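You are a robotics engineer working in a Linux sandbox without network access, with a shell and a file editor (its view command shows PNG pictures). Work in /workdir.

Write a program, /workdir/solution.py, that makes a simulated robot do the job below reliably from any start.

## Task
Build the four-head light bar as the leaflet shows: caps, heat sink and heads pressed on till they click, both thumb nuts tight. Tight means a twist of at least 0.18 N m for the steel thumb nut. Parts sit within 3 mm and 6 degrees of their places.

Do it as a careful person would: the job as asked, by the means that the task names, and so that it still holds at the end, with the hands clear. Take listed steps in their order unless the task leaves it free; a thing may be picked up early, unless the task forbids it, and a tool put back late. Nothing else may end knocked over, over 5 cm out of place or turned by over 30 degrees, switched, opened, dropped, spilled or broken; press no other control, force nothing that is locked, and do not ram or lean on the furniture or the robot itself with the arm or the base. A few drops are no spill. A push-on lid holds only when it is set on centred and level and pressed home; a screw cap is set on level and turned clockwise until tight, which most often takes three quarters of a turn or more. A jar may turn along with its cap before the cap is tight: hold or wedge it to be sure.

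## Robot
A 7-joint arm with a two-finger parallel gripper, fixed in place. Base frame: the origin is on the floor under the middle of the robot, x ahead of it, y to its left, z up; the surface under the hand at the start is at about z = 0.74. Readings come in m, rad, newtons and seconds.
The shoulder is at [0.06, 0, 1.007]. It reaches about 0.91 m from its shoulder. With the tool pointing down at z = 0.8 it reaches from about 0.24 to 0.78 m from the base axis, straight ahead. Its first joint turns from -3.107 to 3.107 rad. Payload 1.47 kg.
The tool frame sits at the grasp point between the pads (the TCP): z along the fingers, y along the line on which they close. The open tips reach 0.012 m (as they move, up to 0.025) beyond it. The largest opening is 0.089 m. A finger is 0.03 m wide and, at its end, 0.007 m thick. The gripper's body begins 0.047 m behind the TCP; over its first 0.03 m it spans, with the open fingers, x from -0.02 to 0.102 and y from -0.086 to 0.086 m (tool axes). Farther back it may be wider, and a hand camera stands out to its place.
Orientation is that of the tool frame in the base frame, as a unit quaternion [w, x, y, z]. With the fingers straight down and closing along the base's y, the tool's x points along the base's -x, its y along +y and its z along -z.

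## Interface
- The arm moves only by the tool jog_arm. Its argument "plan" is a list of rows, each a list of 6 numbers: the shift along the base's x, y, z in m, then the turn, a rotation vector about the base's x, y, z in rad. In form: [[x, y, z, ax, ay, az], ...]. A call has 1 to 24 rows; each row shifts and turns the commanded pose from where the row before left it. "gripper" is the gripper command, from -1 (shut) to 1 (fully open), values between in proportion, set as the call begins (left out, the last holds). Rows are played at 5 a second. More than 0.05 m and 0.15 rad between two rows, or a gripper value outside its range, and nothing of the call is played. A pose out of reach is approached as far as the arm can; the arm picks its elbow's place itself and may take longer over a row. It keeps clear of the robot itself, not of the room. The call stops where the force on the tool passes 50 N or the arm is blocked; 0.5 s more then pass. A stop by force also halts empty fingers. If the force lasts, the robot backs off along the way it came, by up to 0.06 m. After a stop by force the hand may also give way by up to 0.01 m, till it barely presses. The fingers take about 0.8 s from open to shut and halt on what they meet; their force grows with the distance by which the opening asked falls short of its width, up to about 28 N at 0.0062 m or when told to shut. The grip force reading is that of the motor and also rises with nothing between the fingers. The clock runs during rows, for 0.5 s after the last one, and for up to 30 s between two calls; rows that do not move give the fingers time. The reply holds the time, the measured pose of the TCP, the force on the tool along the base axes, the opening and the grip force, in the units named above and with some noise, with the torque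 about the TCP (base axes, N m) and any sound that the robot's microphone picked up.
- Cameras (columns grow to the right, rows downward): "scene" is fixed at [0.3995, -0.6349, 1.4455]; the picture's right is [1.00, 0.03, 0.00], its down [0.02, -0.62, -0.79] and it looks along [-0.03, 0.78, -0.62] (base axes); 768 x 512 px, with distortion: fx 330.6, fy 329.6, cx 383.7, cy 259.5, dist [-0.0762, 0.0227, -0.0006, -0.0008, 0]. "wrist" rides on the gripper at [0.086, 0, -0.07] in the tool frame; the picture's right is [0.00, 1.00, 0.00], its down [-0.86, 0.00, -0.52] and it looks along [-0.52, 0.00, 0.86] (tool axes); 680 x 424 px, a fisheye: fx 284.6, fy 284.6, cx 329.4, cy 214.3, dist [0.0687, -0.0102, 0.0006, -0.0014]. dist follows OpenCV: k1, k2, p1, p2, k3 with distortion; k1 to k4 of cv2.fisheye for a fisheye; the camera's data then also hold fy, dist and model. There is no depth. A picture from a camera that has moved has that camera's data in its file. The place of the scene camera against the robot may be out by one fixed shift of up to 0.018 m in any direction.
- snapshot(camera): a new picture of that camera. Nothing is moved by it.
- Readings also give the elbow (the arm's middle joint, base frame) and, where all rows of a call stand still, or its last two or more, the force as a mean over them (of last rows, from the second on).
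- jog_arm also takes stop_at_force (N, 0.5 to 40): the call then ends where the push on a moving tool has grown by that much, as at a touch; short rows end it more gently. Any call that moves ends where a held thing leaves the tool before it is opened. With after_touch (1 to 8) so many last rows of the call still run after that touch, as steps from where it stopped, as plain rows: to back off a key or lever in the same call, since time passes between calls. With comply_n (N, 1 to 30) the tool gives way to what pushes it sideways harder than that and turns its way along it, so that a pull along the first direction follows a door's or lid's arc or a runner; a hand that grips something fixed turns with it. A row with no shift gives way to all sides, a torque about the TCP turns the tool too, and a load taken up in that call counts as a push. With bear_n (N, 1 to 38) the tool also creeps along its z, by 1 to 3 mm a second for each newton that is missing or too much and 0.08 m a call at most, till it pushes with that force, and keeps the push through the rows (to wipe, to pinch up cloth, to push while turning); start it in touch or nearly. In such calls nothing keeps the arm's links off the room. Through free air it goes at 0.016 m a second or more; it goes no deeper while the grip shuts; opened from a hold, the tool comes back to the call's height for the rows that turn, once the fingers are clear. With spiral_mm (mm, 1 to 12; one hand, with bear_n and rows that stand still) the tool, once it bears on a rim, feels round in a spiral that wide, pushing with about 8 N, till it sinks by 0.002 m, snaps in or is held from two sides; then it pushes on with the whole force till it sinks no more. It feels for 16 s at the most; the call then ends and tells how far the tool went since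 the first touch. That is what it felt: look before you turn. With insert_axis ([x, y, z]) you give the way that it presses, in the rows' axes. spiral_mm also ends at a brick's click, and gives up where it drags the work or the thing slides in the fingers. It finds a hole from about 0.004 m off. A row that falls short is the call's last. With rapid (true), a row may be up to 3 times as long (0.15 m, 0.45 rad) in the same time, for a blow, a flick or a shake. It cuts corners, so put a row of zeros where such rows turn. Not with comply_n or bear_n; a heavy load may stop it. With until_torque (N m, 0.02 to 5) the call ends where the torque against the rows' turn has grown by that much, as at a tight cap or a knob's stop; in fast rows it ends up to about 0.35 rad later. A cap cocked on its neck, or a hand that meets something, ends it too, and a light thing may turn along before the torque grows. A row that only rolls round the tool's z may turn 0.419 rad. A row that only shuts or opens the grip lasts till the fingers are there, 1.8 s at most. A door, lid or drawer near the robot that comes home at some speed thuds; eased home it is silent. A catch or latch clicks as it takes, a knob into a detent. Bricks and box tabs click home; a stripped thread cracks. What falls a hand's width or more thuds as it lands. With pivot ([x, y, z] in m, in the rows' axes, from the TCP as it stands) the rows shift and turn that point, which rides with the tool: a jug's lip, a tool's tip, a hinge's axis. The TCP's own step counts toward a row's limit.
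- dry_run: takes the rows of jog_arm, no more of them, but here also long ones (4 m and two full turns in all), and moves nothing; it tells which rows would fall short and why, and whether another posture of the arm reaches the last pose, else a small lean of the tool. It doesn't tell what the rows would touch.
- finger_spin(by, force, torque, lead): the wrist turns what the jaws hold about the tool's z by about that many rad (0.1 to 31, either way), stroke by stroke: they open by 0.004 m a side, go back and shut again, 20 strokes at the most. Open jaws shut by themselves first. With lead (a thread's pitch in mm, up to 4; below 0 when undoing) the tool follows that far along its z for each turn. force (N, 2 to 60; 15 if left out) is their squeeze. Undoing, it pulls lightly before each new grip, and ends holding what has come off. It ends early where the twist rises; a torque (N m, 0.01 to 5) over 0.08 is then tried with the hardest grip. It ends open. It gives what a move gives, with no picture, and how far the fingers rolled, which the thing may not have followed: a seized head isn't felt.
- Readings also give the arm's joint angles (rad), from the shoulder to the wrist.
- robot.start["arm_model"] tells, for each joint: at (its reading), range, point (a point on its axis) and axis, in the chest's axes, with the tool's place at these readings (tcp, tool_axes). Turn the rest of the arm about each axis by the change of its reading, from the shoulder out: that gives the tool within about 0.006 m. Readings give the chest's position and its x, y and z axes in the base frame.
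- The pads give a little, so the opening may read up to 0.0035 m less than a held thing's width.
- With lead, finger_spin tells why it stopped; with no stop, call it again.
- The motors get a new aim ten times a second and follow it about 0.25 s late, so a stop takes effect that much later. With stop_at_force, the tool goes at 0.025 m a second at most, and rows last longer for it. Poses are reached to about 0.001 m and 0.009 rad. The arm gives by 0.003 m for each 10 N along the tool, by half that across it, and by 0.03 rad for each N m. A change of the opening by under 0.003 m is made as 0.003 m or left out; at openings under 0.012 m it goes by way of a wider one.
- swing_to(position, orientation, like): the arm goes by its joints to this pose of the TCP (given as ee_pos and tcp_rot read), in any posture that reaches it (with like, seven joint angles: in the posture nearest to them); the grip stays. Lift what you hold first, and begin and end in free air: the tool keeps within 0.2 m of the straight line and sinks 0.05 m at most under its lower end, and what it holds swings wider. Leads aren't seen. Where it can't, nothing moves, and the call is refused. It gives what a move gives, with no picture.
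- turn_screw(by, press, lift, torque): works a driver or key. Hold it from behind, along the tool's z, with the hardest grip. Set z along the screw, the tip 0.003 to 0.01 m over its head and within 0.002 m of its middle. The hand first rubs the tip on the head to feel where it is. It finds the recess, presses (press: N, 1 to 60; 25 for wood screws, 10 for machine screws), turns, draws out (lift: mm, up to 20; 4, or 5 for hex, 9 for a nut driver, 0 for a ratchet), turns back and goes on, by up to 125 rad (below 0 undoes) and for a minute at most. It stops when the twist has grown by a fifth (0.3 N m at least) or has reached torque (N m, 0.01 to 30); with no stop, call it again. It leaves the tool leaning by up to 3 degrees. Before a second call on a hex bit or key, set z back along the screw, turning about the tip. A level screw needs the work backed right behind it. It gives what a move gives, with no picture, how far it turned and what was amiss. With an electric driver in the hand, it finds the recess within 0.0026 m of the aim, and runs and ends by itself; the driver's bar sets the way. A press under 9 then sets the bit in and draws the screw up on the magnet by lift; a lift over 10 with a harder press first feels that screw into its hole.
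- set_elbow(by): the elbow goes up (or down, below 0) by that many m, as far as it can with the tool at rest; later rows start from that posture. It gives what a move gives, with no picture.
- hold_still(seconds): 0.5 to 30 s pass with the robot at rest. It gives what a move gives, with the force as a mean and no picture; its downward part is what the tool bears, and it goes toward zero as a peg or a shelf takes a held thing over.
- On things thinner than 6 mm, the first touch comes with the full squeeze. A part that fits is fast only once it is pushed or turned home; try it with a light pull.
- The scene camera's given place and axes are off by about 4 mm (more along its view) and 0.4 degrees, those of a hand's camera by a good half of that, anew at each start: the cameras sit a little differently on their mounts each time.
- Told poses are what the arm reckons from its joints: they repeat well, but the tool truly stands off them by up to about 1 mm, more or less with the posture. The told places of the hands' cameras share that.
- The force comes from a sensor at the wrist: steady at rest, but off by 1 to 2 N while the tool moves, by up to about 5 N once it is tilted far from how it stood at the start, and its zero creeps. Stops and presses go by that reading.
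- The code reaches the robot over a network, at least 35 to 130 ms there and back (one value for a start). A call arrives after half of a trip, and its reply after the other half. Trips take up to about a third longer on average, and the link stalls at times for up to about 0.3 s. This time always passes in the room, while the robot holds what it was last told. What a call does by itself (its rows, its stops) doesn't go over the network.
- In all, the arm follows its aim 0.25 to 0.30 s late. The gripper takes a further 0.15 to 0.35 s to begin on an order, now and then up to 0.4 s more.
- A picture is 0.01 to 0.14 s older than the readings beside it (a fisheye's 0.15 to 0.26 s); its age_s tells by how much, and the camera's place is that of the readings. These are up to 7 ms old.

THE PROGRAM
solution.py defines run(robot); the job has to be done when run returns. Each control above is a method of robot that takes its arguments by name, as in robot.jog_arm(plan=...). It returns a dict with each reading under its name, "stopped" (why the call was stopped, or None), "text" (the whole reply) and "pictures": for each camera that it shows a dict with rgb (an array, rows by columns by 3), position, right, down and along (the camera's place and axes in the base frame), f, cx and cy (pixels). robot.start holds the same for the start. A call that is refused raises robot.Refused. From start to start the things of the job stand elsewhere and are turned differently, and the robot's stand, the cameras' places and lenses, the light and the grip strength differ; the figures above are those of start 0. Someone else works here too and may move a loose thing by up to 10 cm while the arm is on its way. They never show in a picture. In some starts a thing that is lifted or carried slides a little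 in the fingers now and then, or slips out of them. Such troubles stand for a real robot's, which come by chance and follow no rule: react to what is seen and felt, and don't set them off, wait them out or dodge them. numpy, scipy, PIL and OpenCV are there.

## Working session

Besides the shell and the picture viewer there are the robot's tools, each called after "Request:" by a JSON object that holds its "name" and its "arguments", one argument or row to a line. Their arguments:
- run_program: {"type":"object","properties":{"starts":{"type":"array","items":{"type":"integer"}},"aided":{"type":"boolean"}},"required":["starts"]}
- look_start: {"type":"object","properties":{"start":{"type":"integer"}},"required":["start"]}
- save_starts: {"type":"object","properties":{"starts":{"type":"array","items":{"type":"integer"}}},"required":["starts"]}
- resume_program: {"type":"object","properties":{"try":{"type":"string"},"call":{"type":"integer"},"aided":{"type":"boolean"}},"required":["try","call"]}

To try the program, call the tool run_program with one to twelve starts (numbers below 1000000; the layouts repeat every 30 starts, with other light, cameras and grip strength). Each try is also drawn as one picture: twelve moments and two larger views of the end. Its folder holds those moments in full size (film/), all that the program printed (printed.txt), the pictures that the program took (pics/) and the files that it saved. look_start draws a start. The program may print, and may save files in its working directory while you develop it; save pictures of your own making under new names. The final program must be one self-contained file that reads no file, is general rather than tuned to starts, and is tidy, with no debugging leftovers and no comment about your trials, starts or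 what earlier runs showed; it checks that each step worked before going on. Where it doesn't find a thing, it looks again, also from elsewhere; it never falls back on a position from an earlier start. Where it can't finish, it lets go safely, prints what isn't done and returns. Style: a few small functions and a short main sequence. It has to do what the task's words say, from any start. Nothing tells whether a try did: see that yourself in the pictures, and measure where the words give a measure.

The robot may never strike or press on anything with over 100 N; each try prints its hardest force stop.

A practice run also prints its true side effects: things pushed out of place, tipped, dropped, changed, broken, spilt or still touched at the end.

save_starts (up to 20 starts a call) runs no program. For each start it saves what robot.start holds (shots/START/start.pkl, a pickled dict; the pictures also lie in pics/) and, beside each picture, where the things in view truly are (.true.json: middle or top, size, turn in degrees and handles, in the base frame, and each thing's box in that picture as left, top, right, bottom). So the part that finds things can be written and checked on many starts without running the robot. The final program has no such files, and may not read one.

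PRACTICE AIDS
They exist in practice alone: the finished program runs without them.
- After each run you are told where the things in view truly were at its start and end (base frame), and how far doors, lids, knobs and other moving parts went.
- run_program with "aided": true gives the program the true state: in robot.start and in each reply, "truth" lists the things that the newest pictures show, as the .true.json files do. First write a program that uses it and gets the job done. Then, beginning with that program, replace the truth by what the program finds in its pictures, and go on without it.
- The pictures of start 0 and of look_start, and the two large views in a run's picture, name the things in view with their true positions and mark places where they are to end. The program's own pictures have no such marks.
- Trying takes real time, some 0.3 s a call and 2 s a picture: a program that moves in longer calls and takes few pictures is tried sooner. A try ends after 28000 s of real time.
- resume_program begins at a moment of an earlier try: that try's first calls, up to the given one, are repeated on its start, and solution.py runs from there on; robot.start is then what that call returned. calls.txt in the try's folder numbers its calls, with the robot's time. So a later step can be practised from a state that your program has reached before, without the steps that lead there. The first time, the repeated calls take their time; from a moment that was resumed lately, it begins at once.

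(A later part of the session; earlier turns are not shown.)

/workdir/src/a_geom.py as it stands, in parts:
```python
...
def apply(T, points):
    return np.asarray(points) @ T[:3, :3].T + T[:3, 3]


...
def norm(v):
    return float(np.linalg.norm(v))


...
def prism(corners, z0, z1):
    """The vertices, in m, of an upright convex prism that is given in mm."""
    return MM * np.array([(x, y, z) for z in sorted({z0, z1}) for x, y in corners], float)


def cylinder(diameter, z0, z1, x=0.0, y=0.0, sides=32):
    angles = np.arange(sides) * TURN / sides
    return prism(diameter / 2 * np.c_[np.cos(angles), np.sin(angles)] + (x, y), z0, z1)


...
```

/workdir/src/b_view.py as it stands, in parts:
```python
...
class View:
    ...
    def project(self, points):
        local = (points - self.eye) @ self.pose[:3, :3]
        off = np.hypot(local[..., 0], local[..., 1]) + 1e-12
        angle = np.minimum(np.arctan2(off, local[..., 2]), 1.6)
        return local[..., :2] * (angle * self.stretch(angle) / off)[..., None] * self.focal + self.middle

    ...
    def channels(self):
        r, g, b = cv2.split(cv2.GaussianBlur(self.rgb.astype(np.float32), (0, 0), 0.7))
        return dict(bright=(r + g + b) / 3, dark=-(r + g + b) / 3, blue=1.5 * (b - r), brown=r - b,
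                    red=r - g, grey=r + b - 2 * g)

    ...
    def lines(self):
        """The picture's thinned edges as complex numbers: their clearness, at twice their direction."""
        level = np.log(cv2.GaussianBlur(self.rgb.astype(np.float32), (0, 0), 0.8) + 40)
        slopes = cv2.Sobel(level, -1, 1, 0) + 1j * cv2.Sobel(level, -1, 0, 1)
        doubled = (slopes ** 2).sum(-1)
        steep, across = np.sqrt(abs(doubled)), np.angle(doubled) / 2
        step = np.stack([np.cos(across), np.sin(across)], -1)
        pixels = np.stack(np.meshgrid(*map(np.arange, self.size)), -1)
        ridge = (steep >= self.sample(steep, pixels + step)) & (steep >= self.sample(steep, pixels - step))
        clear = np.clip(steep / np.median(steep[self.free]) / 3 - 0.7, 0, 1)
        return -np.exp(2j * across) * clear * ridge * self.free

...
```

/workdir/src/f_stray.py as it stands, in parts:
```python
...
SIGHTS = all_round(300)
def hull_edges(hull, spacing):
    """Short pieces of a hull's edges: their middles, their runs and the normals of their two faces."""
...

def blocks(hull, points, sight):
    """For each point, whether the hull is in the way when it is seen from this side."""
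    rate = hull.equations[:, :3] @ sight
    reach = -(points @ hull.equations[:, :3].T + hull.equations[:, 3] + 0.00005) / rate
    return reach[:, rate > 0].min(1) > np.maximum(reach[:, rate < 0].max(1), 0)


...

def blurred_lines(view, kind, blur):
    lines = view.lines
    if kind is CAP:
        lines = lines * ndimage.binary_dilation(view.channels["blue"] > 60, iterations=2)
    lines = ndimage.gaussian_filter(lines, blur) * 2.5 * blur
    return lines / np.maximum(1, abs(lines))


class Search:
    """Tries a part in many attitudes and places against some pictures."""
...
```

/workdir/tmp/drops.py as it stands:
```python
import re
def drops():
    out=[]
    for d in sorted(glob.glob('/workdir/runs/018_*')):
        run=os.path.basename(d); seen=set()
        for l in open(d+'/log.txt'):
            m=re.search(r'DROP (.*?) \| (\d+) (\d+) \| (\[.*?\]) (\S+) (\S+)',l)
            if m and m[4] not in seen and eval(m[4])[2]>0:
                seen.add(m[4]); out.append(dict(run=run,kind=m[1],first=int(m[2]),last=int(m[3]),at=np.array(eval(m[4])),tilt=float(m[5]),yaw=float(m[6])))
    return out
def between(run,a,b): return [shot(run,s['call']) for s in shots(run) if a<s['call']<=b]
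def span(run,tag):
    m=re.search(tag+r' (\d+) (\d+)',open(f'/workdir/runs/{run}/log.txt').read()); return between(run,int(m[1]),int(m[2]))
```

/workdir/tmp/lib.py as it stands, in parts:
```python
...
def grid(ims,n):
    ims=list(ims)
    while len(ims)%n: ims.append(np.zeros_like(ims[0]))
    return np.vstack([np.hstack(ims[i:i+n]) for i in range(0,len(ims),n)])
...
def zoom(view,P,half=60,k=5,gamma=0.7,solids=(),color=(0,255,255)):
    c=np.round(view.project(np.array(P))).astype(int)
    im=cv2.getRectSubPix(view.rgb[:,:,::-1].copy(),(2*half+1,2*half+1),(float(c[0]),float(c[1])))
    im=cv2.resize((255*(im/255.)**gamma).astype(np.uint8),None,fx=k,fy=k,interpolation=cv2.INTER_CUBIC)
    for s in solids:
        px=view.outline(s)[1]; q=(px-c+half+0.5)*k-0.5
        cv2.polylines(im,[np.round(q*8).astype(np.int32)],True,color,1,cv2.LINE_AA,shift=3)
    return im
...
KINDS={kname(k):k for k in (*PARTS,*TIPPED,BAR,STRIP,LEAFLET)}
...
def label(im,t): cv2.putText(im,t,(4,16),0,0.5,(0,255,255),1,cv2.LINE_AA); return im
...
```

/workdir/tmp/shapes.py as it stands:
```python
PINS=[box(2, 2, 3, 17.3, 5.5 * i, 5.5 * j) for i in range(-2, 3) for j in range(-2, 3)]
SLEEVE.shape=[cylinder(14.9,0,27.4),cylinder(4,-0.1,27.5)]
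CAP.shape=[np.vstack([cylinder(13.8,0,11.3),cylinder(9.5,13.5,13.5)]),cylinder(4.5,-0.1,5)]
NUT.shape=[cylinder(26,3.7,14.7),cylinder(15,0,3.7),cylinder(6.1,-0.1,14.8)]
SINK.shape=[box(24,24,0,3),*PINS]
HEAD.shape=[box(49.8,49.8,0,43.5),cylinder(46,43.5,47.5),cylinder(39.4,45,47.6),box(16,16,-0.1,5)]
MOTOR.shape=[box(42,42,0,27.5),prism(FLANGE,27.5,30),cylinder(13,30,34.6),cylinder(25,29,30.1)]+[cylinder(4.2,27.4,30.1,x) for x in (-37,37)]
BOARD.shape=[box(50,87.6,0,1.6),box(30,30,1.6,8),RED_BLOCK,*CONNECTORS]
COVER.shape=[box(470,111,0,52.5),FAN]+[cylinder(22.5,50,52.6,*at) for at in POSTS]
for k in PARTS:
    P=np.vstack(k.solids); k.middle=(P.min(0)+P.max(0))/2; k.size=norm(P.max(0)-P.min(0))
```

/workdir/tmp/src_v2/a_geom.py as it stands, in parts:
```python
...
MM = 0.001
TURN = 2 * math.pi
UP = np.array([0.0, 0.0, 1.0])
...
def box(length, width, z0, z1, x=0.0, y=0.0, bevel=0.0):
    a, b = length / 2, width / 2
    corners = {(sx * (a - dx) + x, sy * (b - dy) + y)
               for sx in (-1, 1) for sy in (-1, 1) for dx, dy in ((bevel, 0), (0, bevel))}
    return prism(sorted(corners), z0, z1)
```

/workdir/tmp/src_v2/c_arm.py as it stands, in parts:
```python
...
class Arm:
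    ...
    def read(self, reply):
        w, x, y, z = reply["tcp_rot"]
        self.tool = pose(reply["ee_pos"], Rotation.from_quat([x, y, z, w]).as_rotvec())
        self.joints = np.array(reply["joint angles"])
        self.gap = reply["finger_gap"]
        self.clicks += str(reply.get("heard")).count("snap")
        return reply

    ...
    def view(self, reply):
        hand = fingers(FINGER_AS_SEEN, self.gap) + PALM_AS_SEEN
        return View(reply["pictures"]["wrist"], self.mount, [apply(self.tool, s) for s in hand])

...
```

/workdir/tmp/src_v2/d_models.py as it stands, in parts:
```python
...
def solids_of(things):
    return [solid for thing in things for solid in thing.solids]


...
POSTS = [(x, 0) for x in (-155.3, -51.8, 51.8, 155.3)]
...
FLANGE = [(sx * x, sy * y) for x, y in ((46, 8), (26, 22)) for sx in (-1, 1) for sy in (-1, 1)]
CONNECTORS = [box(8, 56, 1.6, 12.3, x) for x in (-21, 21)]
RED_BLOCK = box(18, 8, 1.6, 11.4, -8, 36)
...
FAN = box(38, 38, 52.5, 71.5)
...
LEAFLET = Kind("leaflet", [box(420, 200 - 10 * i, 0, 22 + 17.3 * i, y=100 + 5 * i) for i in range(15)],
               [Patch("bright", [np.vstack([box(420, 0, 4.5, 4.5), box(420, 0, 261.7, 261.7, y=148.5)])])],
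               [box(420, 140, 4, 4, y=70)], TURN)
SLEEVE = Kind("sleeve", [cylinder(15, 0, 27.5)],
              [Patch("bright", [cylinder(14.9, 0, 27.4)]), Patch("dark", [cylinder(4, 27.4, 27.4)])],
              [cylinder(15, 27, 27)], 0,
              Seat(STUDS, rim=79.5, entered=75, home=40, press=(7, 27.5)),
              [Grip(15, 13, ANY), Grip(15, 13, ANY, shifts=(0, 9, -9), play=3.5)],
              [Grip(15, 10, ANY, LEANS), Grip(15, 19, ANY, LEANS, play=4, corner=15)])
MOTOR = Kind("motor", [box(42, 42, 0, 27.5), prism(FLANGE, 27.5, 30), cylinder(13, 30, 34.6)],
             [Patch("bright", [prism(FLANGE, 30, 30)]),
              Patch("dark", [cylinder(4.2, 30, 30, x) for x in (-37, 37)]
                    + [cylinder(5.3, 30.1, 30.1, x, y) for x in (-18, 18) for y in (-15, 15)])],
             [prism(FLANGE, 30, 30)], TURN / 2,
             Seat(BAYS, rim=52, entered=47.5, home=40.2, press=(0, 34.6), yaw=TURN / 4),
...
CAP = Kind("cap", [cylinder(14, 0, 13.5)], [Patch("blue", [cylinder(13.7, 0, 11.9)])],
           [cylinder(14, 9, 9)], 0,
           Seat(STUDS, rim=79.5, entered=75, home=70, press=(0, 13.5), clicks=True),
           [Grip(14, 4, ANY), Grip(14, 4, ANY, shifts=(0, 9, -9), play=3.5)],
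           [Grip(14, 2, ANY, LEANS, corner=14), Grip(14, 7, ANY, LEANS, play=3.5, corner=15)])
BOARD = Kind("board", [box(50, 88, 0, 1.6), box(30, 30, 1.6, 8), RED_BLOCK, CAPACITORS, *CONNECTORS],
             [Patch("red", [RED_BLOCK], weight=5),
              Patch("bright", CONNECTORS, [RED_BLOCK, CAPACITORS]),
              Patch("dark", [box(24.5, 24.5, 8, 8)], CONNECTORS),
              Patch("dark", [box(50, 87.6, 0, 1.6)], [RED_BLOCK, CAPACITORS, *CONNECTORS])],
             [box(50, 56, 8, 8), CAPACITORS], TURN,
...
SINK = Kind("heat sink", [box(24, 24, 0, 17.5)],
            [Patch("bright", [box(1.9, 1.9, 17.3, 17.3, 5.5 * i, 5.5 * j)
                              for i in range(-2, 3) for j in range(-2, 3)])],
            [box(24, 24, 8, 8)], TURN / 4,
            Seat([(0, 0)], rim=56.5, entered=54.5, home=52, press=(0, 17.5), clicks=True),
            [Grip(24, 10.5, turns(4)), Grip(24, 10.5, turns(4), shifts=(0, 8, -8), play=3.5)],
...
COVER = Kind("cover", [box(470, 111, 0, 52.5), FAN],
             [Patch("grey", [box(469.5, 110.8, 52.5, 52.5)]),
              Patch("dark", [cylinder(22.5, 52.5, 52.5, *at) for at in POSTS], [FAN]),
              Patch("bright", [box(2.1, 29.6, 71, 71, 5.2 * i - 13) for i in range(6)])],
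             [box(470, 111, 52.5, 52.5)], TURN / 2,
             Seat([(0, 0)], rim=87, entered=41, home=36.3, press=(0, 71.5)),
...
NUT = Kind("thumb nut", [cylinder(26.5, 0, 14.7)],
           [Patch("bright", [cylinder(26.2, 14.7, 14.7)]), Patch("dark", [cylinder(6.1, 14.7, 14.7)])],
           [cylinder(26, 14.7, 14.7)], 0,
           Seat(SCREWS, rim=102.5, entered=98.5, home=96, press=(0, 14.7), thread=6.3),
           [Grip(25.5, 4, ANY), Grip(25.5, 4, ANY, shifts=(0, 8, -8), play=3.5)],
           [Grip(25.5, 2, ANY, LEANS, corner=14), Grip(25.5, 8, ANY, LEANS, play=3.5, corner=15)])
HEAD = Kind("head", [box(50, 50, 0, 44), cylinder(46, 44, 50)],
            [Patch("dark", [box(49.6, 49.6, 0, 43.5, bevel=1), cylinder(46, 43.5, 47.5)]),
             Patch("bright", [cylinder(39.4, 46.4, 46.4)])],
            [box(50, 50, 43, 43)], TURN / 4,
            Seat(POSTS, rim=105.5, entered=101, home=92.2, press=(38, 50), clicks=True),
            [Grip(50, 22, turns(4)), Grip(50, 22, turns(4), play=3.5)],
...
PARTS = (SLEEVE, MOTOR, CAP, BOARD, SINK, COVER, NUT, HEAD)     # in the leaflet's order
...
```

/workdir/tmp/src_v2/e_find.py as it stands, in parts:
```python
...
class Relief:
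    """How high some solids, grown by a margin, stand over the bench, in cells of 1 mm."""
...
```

View /workdir/tmp/l.png

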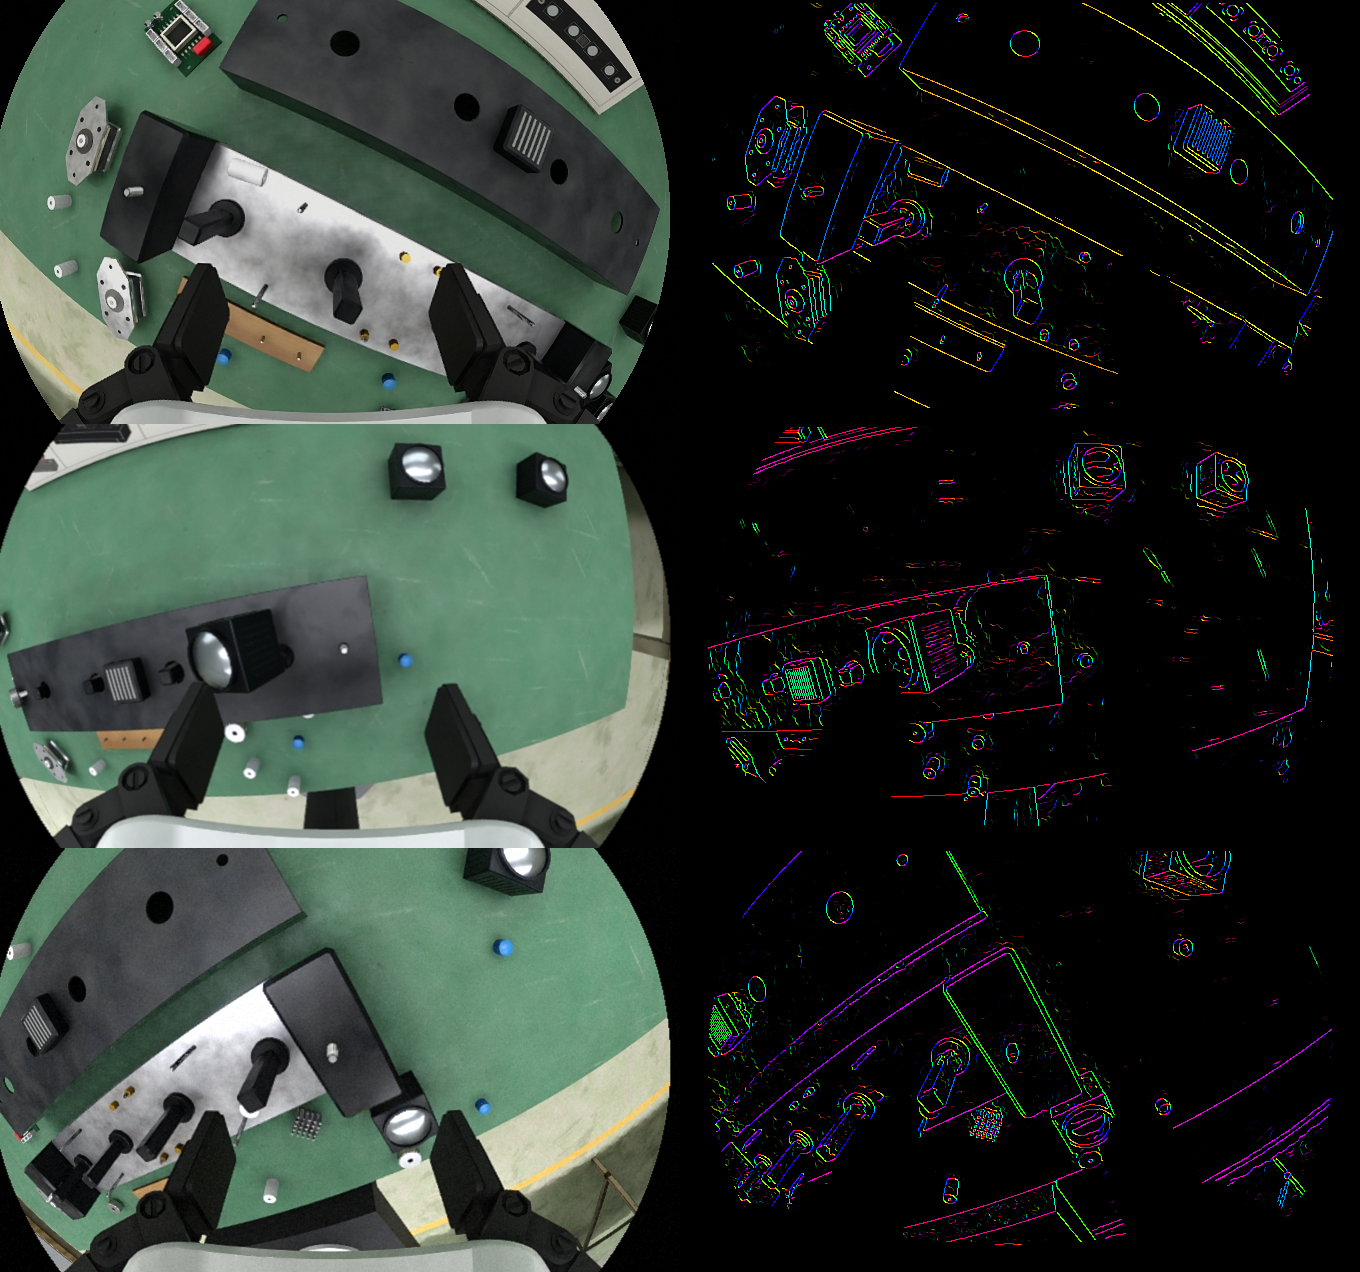

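```bash
cd /workdir; python - <<'E'
p='src/f_stray.py'; s=open(p).read()
s=s.replace("    rate = hull.equations[:, :3] @ sight\n","    rate = hull.equations[:, :3] @ sight + 1e-9\n")
s+='''
    def dropped(self, spots):
        """The part lying at these spots, mostly on one of its faces."""
        count, random = len(spots), self.random
        tilts = np.choose(random.choice(5, count, p=(0.25, 0.3, 0.1, 0.2, 0.15)),
                          [0, TURN / 4, TURN / 2, 0.8 * random.random(count), math.pi * random.random(count)])
        angles = np.c_[random.integers(4, size=count) * TURN / 4, tilts, TURN * random.random(count)]
        turns = Rotation.from_euler("zyz", angles).as_matrix()
        return turns, spots - self.clearance(turns, spots)[:, None] * UP + 0.04 * self.kind.size * UP / 2

    def improved(self, turns, places, lines, step, stride, tries=10):
        """Each attitude and place, or the best of a few near it, with its score."""
        turns, places = np.repeat(turns, tries, 0), np.repeat(places, tries, 0)
        steps = step * self.random.normal(size=(len(turns), 6)) * (self.random.random((len(turns), 6)) < 0.5)
        steps[::tries] = 0
        turns = Rotation.from_rotvec(steps[:, 3:] / (0.4 * self.kind.size)).as_matrix() @ turns
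        places = places + steps[:, :3]
        clearance = self.clearance(turns, places)
        scores = self.scores(turns, places, lines, stride) - 20 * np.maximum(abs(clearance - 0.003) - 0.004, 0)
        best = scores.reshape(-1, tries).argmax(1) + np.arange(0, len(turns), tries)
        return turns[best], places[best], scores[best]

    def results(self, spots, count):
        """Poses in which the pictures may show the part near these spots, with their scores, the best first."""
        spots = spots[self.random.integers(len(spots), size=count)] + self.random.normal(0, 0.002, (count, 3))
        lines = [blurred_lines(view, self.kind, 2.5) for view in self.views]
        turns, places, scores = map(np.concatenate, zip(*(
            self.improved(*self.dropped(some), lines, 0, 2, tries=1) for some in np.array_split(spots, count // 5000))))
        for blur, keep, step, rounds in ((2.5, 600, 0.003, 5), (1.5, 200, 0.0015, 8), (1, 60, 0.0006, 12)):
            best = np.argsort(-scores)[:keep]
            turns, places = turns[best], places[best]
            lines = [blurred_lines(view, self.kind, blur) for view in self.views]
            for _ in range(rounds):
                turns, places, scores = self.improved(turns, places, lines, step, 1 + (blur > 2))
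        poses = np.tile(np.eye(4), (len(turns), 1, 1))
        poses[:, :3, :3], poses[:, :3, 3] = turns, places - turns @ self.kind.middle
        return [(scores[i], poses[i]) for i in np.argsort(-scores)]
'''
open(p,'w').write(s)
E
cat > tmp/s11.py <<'E'
exec(open('/workdir/tmp/lib.py').read()); exec(open('/workdir/tmp/drops.py').read()); exec(open('/workdir/tmp/shapes.py').read())
import time
from multiprocessing import Pool
def one(d):
    vs=between(d['run'],d['first'],d['last']); v=vs[0]; k=KINDS[d['kind']]
    P=apply(v.bar,d['at']*MM)
    known=v.fitted+[t for t in v.loose if t.kind is not LEAFLET]
    t=time.time()
    S=Search(vs,k,Relief(v.bar,solids_of(known)))
    spots=P+np.array([(x,y,0) for x in range(-16,17,2) for y in range(-16,17,2)])*MM+(0.005,-0.004,0)
    res=S.results(spots,20000)
    sc,T=res[0]; tilt=math.degrees(math.acos(T[2,2]))
    other=next((s for s,U in res if (U[:3,2]@T[:3,2] if k is not SLEEVE else abs(U[:3,2]@T[:3,2]))<0.8),-1)
    err=(apply(T,k.middle)-P)/MM
    dt=abs(tilt-d['tilt']) if k is not SLEEVE else min(abs(tilt-d['tilt']),abs(180-tilt-d['tilt']))
    ok=norm(err)<3 and dt<12
    im=label(zoom(v,P,half=40 if k.size<0.05 else 80,k=4 if k.size<0.05 else 2,solids=[apply(T,s) for s in k.shape[:4]]),f"{d['run'][-3:]} {d['tilt']:.0f} {tilt:.0f} {sc:.2f}")
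    return ok,f"{'ok ' if ok else 'BAD'} {d['run'][-3:]} {d['kind']:10} z{d['at'][2]:4.0f} tilt {d['tilt']:4.0f}/{tilt:4.0f} err {norm(err):4.1f} sc {sc:.2f} alt {other:.2f} {time.time()-t:.0f}s",cv2.resize(im,(300,300))
D=sorted([d for d in drops() if len(sys.argv)<2 or d['kind'] in sys.argv[1].split(',')],key=lambda d:d['kind'])
with Pool(2) as p: out=p.map(one,D,chunksize=4)
for ok,l,_ in out: print(l)
print(sum(o[0] for o in out),len(out))
bad=[o[2] for o in out if not o[0]]
if bad: cv2.imwrite('tmp/l.png',grid(bad,5))
E
export OMP_NUM_THREADS=1 OPENBLAS_NUM_THREADS=1; time python tmp/s11.py
```

```text
ok  127 board      z  50 tilt  171/ 171 err  1.3 sc 0.40 alt -1.00 5s
ok  128 board      z   6 tilt    0/   2 err  1.4 sc 0.72 alt -1.00 5s
ok  130 board      z  57 tilt   15/  14 err  0.9 sc 0.52 alt -1.00 5s
ok  133 board      z  53 tilt    0/   1 err  2.2 sc 0.47 alt -1.00 5s
BAD 123 cap        z   7 tilt   88/  14 err  0.3 sc 0.28 alt -1.00 5s
ok  124 cap        z  46 tilt    0/   4 err  1.9 sc 0.18 alt -1.00 4s
ok  124 cap        z  46 tilt    0/   4 err  1.4 sc 0.42 alt -1.00 4s
BAD 124 cap        z   6 tilt   88/  10 err  2.2 sc 0.27 alt -1.00 4s
ok  126 cap        z   7 tilt    0/   7 err  0.6 sc 0.38 alt -1.00 4s
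ok  127 cap        z  46 tilt    0/   5 err  0.5 sc 0.33 alt -1.00 4s
ok  127 cap        z  46 tilt    0/   2 err  0.6 sc 0.37 alt -1.00 4s
ok  127 cap        z  46 tilt    0/   3 err  1.7 sc 0.01 alt -1.00 4s
BAD 127 cap        z   6 tilt   87/   1 err  2.7 sc 0.31 alt -1.00 4s
BAD 129 cap        z   7 tilt   88/   3 err  1.3 sc 0.36 alt -1.00 4s
BAD 130 cap        z   7 tilt    0/  15 err  3.1 sc 0.31 alt -1.00 4s
ok  130 cap        z  76 tilt    0/   3 err  1.8 sc 0.38 alt -1.00 4s
BAD 130 cap        z   8 tilt  146/  30 err  2.1 sc 0.46 alt -1.00 4s
BAD 132 cap        z   6 tilt   88/  11 err  3.1 sc 0.33 alt -1.00 4s
ok  133 cap        z   6 tilt   88/  98 err  1.2 sc -0.08 alt -0.08 4s
BAD 133 cap        z  46 tilt   88/  14 err  1.9 sc 0.17 alt -1.00 4s
BAD 133 cap        z   6 tilt    0/  14 err  3.0 sc 0.33 alt -1.00 4s
BAD 133 cap        z   6 tilt  180/   4 err  2.9 sc 0.42 alt -1.00 4s
ok  125 head       z 122 tilt   25/  24 err  2.3 sc 0.34 alt -1.00 4s
ok  125 head       z 123 tilt   27/  26 err  0.5 sc 0.28 alt -1.00 4s
ok  125 head       z 121 tilt   21/  19 err  0.9 sc 0.32 alt -1.00 5s
ok  128 head       z  25 tilt    0/   1 err  2.0 sc 0.50 alt -1.00 5s
ok  130 head       z  25 tilt   90/  88 err  2.0 sc 0.28 alt 0.21 5s
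ok  131 head       z  25 tilt  180/ 179 err  1.1 sc 0.34 alt 0.24 5s
ok  123 heat sink  z   9 tilt  180/ 176 err  2.2 sc 0.12 alt -1.00 5s
ok  124 heat sink  z  48 tilt  180/ 177 err  1.9 sc 0.15 alt -1.00 4s
ok  125 heat sink  z  11 tilt   90/  88 err  2.5 sc 0.43 alt 0.40 6s
ok  126 heat sink  z   9 tilt  180/ 175 err  0.9 sc 0.10 alt -1.00 5s
BAD 127 heat sink  z  66 tilt   89/  88 err  5.9 sc 0.25 alt 0.16 5s
BAD 128 heat sink  z  12 tilt   90/ 100 err  4.0 sc 0.39 alt 0.38 5s
BAD 129 heat sink  z   9 tilt    0/ 174 err  4.8 sc -0.05 alt -0.05 4s
BAD 130 heat sink  z  52 tilt   16/  72 err 19.6 sc 0.15 alt 0.11 5s
BAD 131 heat sink  z   9 tilt    0/ 169 err  3.9 sc -0.03 alt -1.00 5s
ok  132 heat sink  z  11 tilt   90/  89 err  1.3 sc 0.39 alt 0.33 4s
BAD 133 heat sink  z  53 tilt   57/  66 err  3.0 sc 0.23 alt 0.21 4s
ok  134 heat sink  z   8 tilt  180/ 172 err  2.2 sc 0.11 alt -1.00 5s
BAD 123 motor      z  62 tilt   90/  90 err  4.5 sc 0.11 alt 0.07 6s
ok  124 motor      z  16 tilt    0/   2 err  2.4 sc 0.50 alt -1.00 5s
ok  125 motor      z  16 tilt  180/ 176 err  2.1 sc 0.32 alt -1.00 5s
ok  126 motor      z  18 tilt  175/ 174 err  1.3 sc 0.29 alt -1.00 5s
ok  127 motor      z  16 tilt    0/   1 err  1.3 sc 0.48 alt -1.00 6s
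ok  128 motor      z  22 tilt   90/  91 err  2.8 sc 0.21 alt 0.17 5s
ok  129 motor      z  25 tilt   24/  20 err  1.4 sc 0.47 alt -1.00 5s
ok  130 motor      z  17 tilt    0/   2 err  1.3 sc 0.49 alt -1.00 6s
ok  131 motor      z  17 tilt  180/ 178 err  1.3 sc 0.33 alt -1.00 5s
ok  132 motor      z  61 tilt   90/  88 err  2.3 sc 0.08 alt -1.00 5s
ok  123 sleeve     z  47 tilt   90/  87 err  2.1 sc 0.41 alt -1.00 6s
ok  123 sleeve     z  54 tilt    0/   0 err  1.1 sc 0.29 alt -1.00 6s
ok  123 sleeve     z  47 tilt   90/  89 err  1.3 sc 0.29 alt -1.00 5s
ok  126 sleeve     z  47 tilt   90/  90 err  0.3 sc 0.41 alt -1.00 6s
ok  126 sleeve     z  54 tilt    0/   1 err  0.4 sc 0.40 alt -1.00 5s
ok  126 sleeve     z  54 tilt    0/   0 err  0.6 sc 0.32 alt -1.00 6s
ok  129 sleeve     z  54 tilt    0/ 180 err  0.9 sc 0.31 alt -1.00 5s
ok  129 sleeve     z  47 tilt   90/  89 err  1.3 sc 0.33 alt -1.00 6s
ok  129 sleeve     z  54 tilt    0/   2 err  0.9 sc 0.26 alt -1.00 6s
ok  132 sleeve     z  53 tilt    0/   1 err  1.1 sc 0.17 alt -1.00 5s
ok  132 sleeve     z  46 tilt   90/  92 err  2.0 sc 0.17 alt -1.00 5s
BAD 123 thumb nut  z  12 tilt   90/ 151 err  0.4 sc 0.10 alt -1.00 6s
BAD 123 thumb nut  z  12 tilt   90/ 152 err  6.9 sc 0.05 alt 0.03 6s
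ok  125 thumb nut  z  99 tilt   29/  33 err  1.8 sc 0.31 alt -1.00 6s
ok  125 thumb nut  z  97 tilt    0/   8 err  1.1 sc 0.36 alt -1.00 5s
BAD 126 thumb nut  z  12 tilt   90/ 165 err  4.6 sc 0.03 alt -1.00 5s
ok  126 thumb nut  z   7 tilt    0/   3 err  0.6 sc 0.39 alt -1.00 5s
ok  128 thumb nut  z  98 tilt  180/ 178 err  1.8 sc 0.55 alt -1.00 5s
ok  128 thumb nut  z  98 tilt    0/   7 err  1.7 sc 0.36 alt -1.00 6s
BAD 129 thumb nut  z  13 tilt   90/  88 err 29.5 sc 0.03 alt -0.01 5s
ok  131 thumb nut  z  98 tilt  180/ 176 err  1.3 sc 0.61 alt -1.00 5s
ok  131 thumb nut  z  98 tilt    0/   6 err  1.5 sc 0.38 alt -1.00 6s
BAD 132 thumb nut  z  11 tilt   90/ 155 err  2.6 sc 0.05 alt -1.00 6s
ok  132 thumb nut  z   6 tilt    0/   4 err  2.2 sc 0.42 alt -1.00 6s
BAD 134 thumb nut  z   6 tilt    0/   8 err  3.3 sc 0.38 alt -1.00 4s
ok  134 thumb nut  z  97 tilt    0/   7 err  0.6 sc 0.32 alt -1.00 5s
53 76
real	3m16.476s
user	6m8.148s
sys	0m4.919s
```

```bash
cd /workdir; cat > tmp/s12.py <<'E'
exec(open('/workdir/tmp/lib.py').read()); exec(open('/workdir/tmp/drops.py').read()); exec(open('/workdir/tmp/shapes.py').read())
D=drops(); ims=[]
for kind,run,tilt in (('cap','123',88),('cap','133',180),('cap','126',0),('thumb nut','123',90),('heat sink','131',0),('heat sink','128',90)):
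    d=[d for d in D if d['kind']==kind and d['run'].endswith(run) and d['tilt']==tilt][0]
    for v in between(d['run'],d['first'],d['last']):
        c=np.round(v.project(apply(v.bar,d['at']*MM))).astype(int); h=24
        L=v.lines; hsv=np.stack([(np.angle(L)%TURN)/TURN*179,255+0*L.real,abs(L)*255],-1).astype(np.uint8)
        for im in (v.rgb[:,:,::-1],cv2.cvtColor(hsv,cv2.COLOR_HSV2BGR)):
            ims.append(cv2.resize(cv2.getRectSubPix(im.copy(),(2*h+1,2*h+1),(float(c[0]),float(c[1]))),None,fx=5,fy=5,interpolation=cv2.INTER_NEAREST))
cv2.imwrite('tmp/l.png',grid(ims,6))
E
python tmp/s12.py
```

```text
(no output)
```

View /workdir/tmp/l.png

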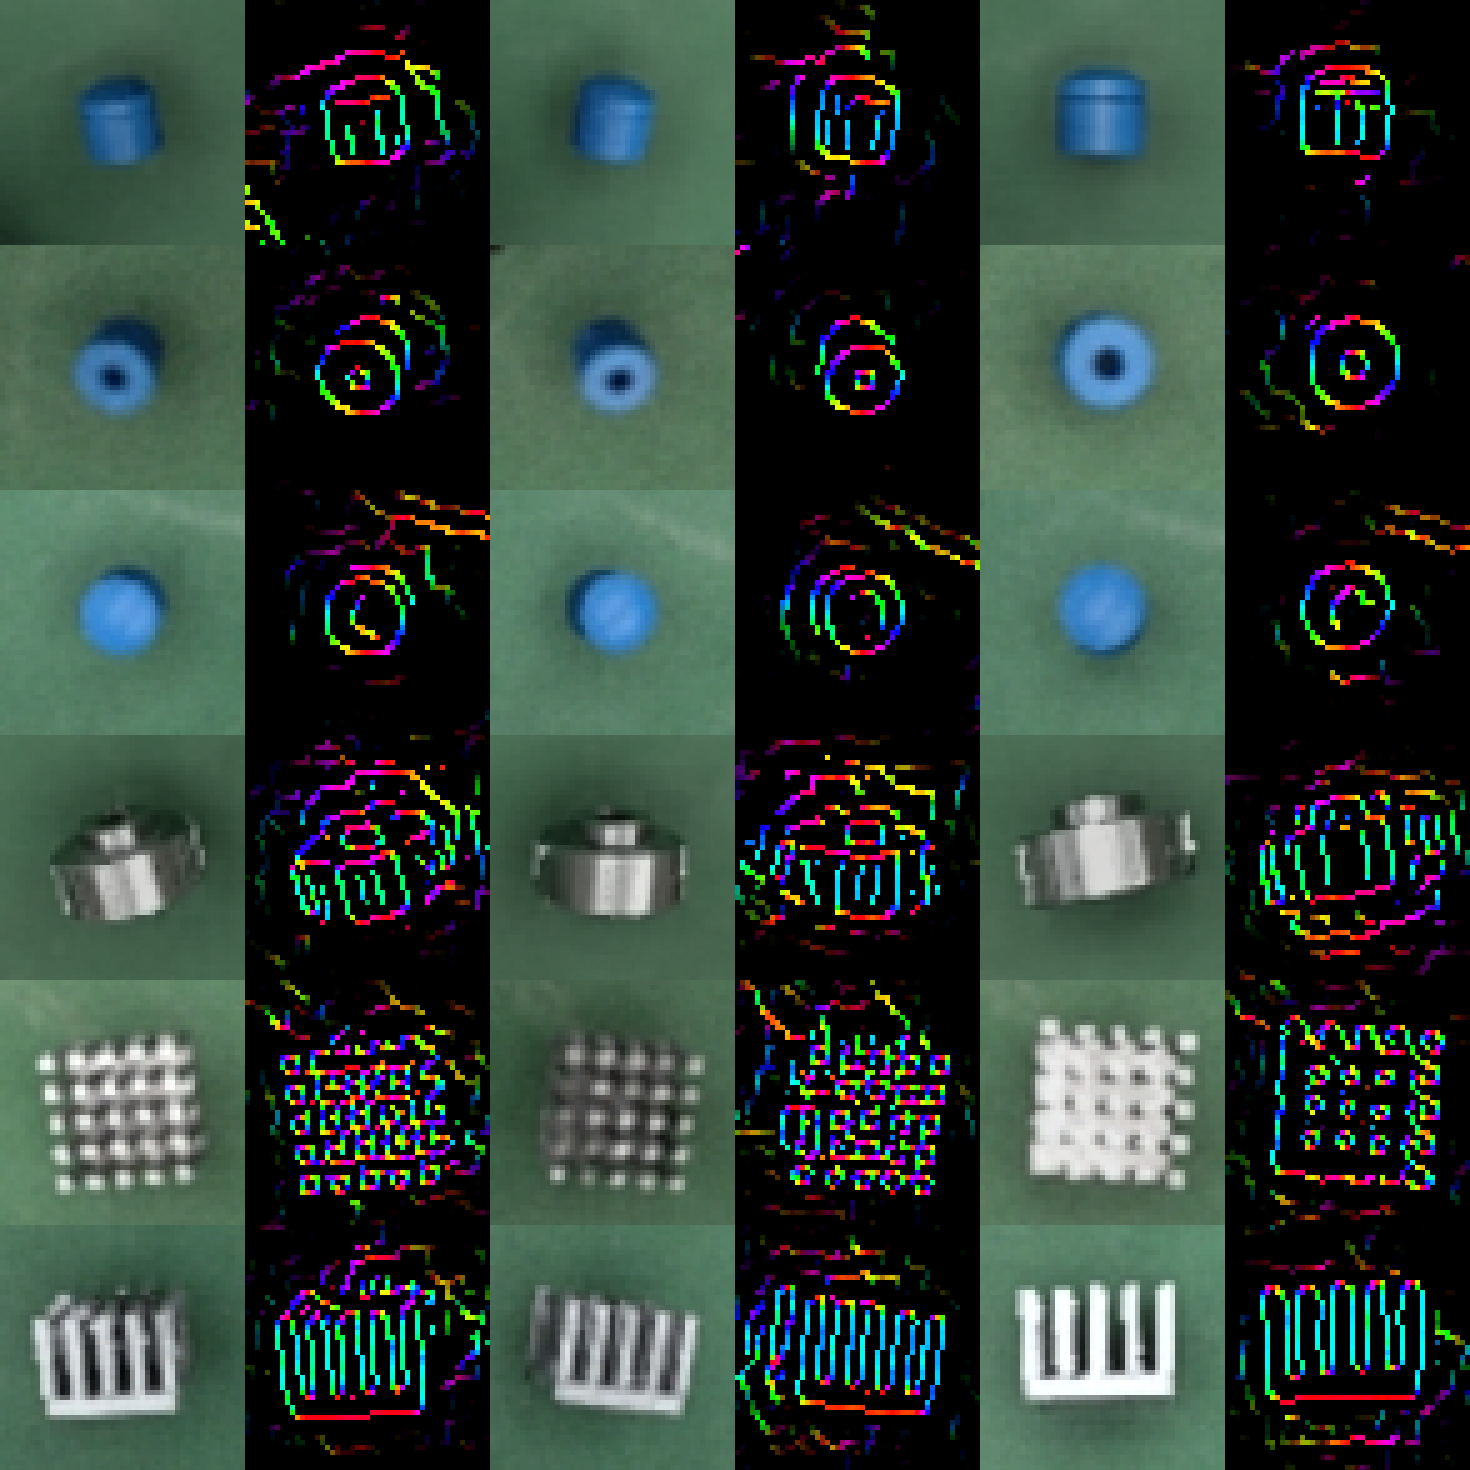

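```bash
cd /workdir; python - <<'E'
p='src/b_view.py'; s=open(p).read()
s=s.replace("clear = np.clip(steep / np.median(steep[self.free]) / 3 - 0.7, 0, 1)","clear = np.clip(steep / max(FLOOR, 3 * np.median(steep[self.free])) - 0.7, 0, 1)")
open(p,'w').write(s)
p='src/f_stray.py'; s=open(p).read()
a=s.index("def blocks("); b=s.index("def blurred_lines")
s=s[:a]+'''def first_hits(hulls, points, sight):
    """How far beyond each point a look from this side meets the part, with the face's normal and hull."""
    depths, normals = [], []
    for hull in hulls:
        planes = hull.equations
        rate = planes[:, :3] @ sight + 1e-9
        reach = (points @ planes[:, :3].T + planes[:, 3]) / rate
        front = np.where(rate > 0, reach, -np.inf)
        depths.append(np.where(front.max(1) < reach[:, rate < 0].min(1) - 1e-5, front.max(1), np.inf))
        normals.append(planes[front.argmax(1), :3])
    nearest, each = np.argmin(depths, 0), np.arange(len(points))
    return np.array(depths)[nearest, each], np.array(normals)[nearest, each], nearest


def some_of(weights, count):
    run = np.cumsum(weights)
    return np.searchsorted(run, (np.arange(count) + 0.5) * run[-1] / count)


@lru_cache
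def sketches(kind):
    """For each of the sights: points on the edges that show, with their runs and whole length,
    and points on the faces that show, with their normals and shades."""
    hulls = [ConvexHull(solid - kind.middle) for solid, _ in kind.shape]
    shades = np.array([shade for _, shade in kind.shape])
    points, runs, left, right = np.transpose([p for h in hulls for p in hull_edges(h, kind.size / 15)], (1, 0, 2))
    sharp, rows = (left * right).sum(1) < 0.6, []
    rays = points + 0 
    rays = np.random.default_rng(0).uniform(-0.5, 0.5, (600, 3)) * np.ptp(points, axis=0)
    for sight in SIGHTS:
        faces = (left @ sight > 0).astype(int) + (right @ sight > 0)
        shown = np.flatnonzero((faces == 1) | sharp & (faces == 2))
        shown = shown[first_hits(hulls, points[shown], sight)[0] > -0.0003]
        lengths = np.linalg.norm(np.cross(runs[shown], sight), axis=1)
        shown = shown[some_of(lengths, 64)]
        depths, normals, solids = first_hits(hulls, rays, sight)
        hit = some_of(np.isfinite(depths), 128)
        rows.append((points[shown], runs[shown], lengths.sum(),
                     rays[hit] - depths[hit, None] * sight, normals[hit], shades[solids[hit]]))
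    return [np.array(column, np.float32) for column in zip(*rows)]


def likeness(view, lines, kind, turns, places, stride):
    """How well the picture's edges bear out a part in each of these attitudes and places."""
    points, runs, lengths, spots, normals, shades = sketches(kind)
    sight = (np.einsum("ni,nij->nj", view.eye - places, turns) @ SIGHTS.T).argmax(1)

    def pixels(points):
        return view.project(points @ turns.transpose(0, 2, 1) + places[:, None])

    def at(image, pixels):
        column, row = np.clip(np.round(pixels), 0, view.size - 1).astype(int).transpose(2, 0, 1)
        return image[row, column]

    starts = pixels(points[sight, ::stride])
    way = (pixels(points[sight, ::stride] + runs[sight, ::stride]) - starts) @ (1, 1j)
    match = (at(lines, starts) * np.conj(way) / (way + 1e-9)).real.mean(1)
    score = (match - BASE) * (lengths[sight] / lengths.mean()) ** POW
    if stride > 1:
        return score
    rise = np.maximum(0, np.einsum("nki,ni->nk", normals[sight], turns[:, 2]))
    both = np.array([at(view.channels["bright"], pixels(spots[sight])) + 10, shades[sight] * (0.4 + 0.6 * rise ** 2)])
    seen, due = both / both.mean(2, keepdims=True) - 1
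    return score + SHADE * (2 * (seen * due).mean(1) + 0.01) / ((seen ** 2 + due ** 2).mean(1) + 0.01)


'''+s[b:]
s=s.replace("    rays = points + 0 \n","")
s=s.replace("step, 1 + (blur > 2))","step, 1 + (blur > 2))")
open(p,'w').write(s)
E
cat > tmp/shapes.py <<'E'
FLOOR,BASE,POW,SHADE=[float(os.environ.get(k,d)) for k,d in (('FLOOR',0.35),('BASE',0.3),('POW',0.5),('SHADE',0.5))]
PINS=[(box(2, 2, 3, 17.3, 5.5 * i, 5.5 * j),1) for i in range(-2, 3) for j in range(-2, 3)]
SLEEVE.shape=[(cylinder(14.9,0,27.4),1),(cylinder(4,-0.1,27.5),.4)]
CAP.shape=[(np.vstack([cylinder(13.8,0,11.6),cylinder(9.5,13.5,13.5)]),1),(cylinder(4.5,-0.1,5),.3)]
NUT.shape=[(cylinder(26,3.7,14.7),1),(cylinder(15,0,3.7),1),(cylinder(6.1,-0.1,14.8),.2)]
SINK.shape=[(box(24,24,0,3),.8),*PINS]
HEAD.shape=[(box(49.8,49.8,0,43.5),.3),(cylinder(46,43.5,47.5),.3),(cylinder(39.4,45,47.6),1),(box(16,16,-0.1,5),.2)]
MOTOR.shape=[(box(42,42,0,27.5),1),(prism(FLANGE,27.5,30),1),(cylinder(13,30,34.6),1),(cylinder(25,29,30.1),.6)]+[(cylinder(4.2,27.4,30.1,x),.3) for x in (-37,37)]
BOARD.shape=[(box(50,87.6,0,1.6),.35),(box(30,30,1.6,8),.5),(RED_BLOCK,.6),*[(c,1) for c in CONNECTORS]]
COVER.shape=[(box(470,111,0,52.5),1),(FAN,1)]+[(cylinder(22.5,50,52.6,*at),.3) for at in POSTS]
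for k in PARTS:
    P=np.vstack(k.solids); k.middle=(P.min(0)+P.max(0))/2; k.size=norm(P.max(0)-P.min(0))
E
sed -i 's/for s in k.shape\[:4\]/for s,_ in k.shape[:4]/; s/ok=norm(err)<3 and dt<12/ok=norm(err)<4 and dt<15/' tmp/s11.py
export OMP_NUM_THREADS=1 OPENBLAS_NUM_THREADS=1; time python tmp/s11.py "cap,heat sink,thumb nut"
```

```text
ok  123 cap        z   7 tilt   88/  90 err  1.3 sc 0.93 alt 0.80 10s
ok  124 cap        z  46 tilt    0/   4 err  1.3 sc 0.49 alt -1.00 8s
ok  124 cap        z  46 tilt    0/   3 err  1.6 sc 0.78 alt -1.00 9s
ok  124 cap        z   6 tilt   88/  90 err  1.9 sc 0.84 alt 0.73 9s
ok  126 cap        z   7 tilt    0/   5 err  0.6 sc 0.81 alt -1.00 10s
ok  127 cap        z  46 tilt    0/   4 err  0.6 sc 0.62 alt -1.00 8s
ok  127 cap        z  46 tilt    0/   3 err  0.2 sc 0.70 alt -1.00 8s
BAD 127 cap        z  46 tilt    0/   9 err  9.8 sc 0.22 alt 0.15 9s
ok  127 cap        z   6 tilt   87/  87 err  1.5 sc 0.91 alt 0.83 9s
ok  129 cap        z   7 tilt   88/  85 err  0.8 sc 0.93 alt 0.84 8s
ok  130 cap        z   7 tilt    0/  10 err  2.2 sc 0.72 alt -1.00 10s
ok  130 cap        z  76 tilt    0/   4 err  1.6 sc 0.72 alt -1.00 8s
ok  130 cap        z   8 tilt  146/ 152 err  1.4 sc 0.91 alt 0.81 9s
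ok  132 cap        z   6 tilt   88/  88 err  1.9 sc 0.86 alt 0.85 8s
BAD 133 cap        z   6 tilt   88/  10 err  1.0 sc 0.17 alt 0.15 10s
ok  133 cap        z  46 tilt   88/  96 err  1.8 sc 0.55 alt 0.46 9s
ok  133 cap        z   6 tilt    0/  14 err  2.2 sc 0.73 alt -1.00 8s
ok  133 cap        z   6 tilt  180/ 175 err  1.2 sc 0.94 alt -1.00 7s
ok  123 heat sink  z   9 tilt  180/ 175 err  1.8 sc 0.60 alt -1.00 13s
ok  124 heat sink  z  48 tilt  180/ 178 err  1.4 sc 0.65 alt -1.00 8s
BAD 125 heat sink  z  11 tilt   90/ 101 err  5.6 sc 0.59 alt 0.59 13s
ok  126 heat sink  z   9 tilt  180/ 176 err  0.6 sc 0.56 alt -1.00 9s
BAD 127 heat sink  z  66 tilt   89/  89 err  6.5 sc 0.46 alt 0.34 8s
BAD 128 heat sink  z  12 tilt   90/ 102 err  5.3 sc 0.64 alt 0.56 9s
BAD 129 heat sink  z   9 tilt    0/ 101 err  9.7 sc 0.14 alt -1.00 8s
BAD 130 heat sink  z  52 tilt   16/  63 err 26.8 sc 0.18 alt 0.15 9s
BAD 131 heat sink  z   9 tilt    0/ 161 err  4.3 sc 0.10 alt -1.00 10s
ok  132 heat sink  z  11 tilt   90/  98 err  4.0 sc 0.61 alt 0.58 8s
BAD 133 heat sink  z  53 tilt   57/ 118 err  2.8 sc 0.42 alt 0.29 9s
ok  134 heat sink  z   8 tilt  180/ 175 err  1.2 sc 0.61 alt -1.00 10s
BAD 123 thumb nut  z  12 tilt   90/ 151 err  1.4 sc 0.05 alt 0.05 10s
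ok  123 thumb nut  z  12 tilt   90/  90 err  1.4 sc 0.46 alt 0.36 9s
ok  125 thumb nut  z  99 tilt   29/  29 err  0.8 sc 0.74 alt -1.00 11s
ok  125 thumb nut  z  97 tilt    0/   6 err  1.3 sc 0.82 alt -1.00 9s
ok  126 thumb nut  z  12 tilt   90/  89 err  1.2 sc 0.44 alt 0.32 7s
ok  126 thumb nut  z   7 tilt    0/   5 err  0.6 sc 0.84 alt -1.00 6s
ok  128 thumb nut  z  98 tilt  180/ 179 err  1.9 sc 0.89 alt -1.00 9s
ok  128 thumb nut  z  98 tilt    0/   6 err  1.5 sc 0.83 alt -1.00 9s
ok  129 thumb nut  z  13 tilt   90/  91 err  1.6 sc 0.32 alt 0.28 7s
ok  131 thumb nut  z  98 tilt  180/ 177 err  1.5 sc 0.95 alt -1.00 6s
ok  131 thumb nut  z  98 tilt    0/   6 err  1.2 sc 0.84 alt -1.00 6s
BAD 132 thumb nut  z  11 tilt   90/  15 err  4.2 sc 0.09 alt 0.06 6s
ok  132 thumb nut  z   6 tilt    0/   1 err  2.5 sc 0.88 alt -1.00 8s
ok  134 thumb nut  z   6 tilt    0/   6 err  1.8 sc 0.82 alt -1.00 9s
ok  134 thumb nut  z  97 tilt    0/   5 err  0.3 sc 0.76 alt -1.00 6s
34 45
real	3m29.190s
user	6m7.278s
sys	0m20.825s
```

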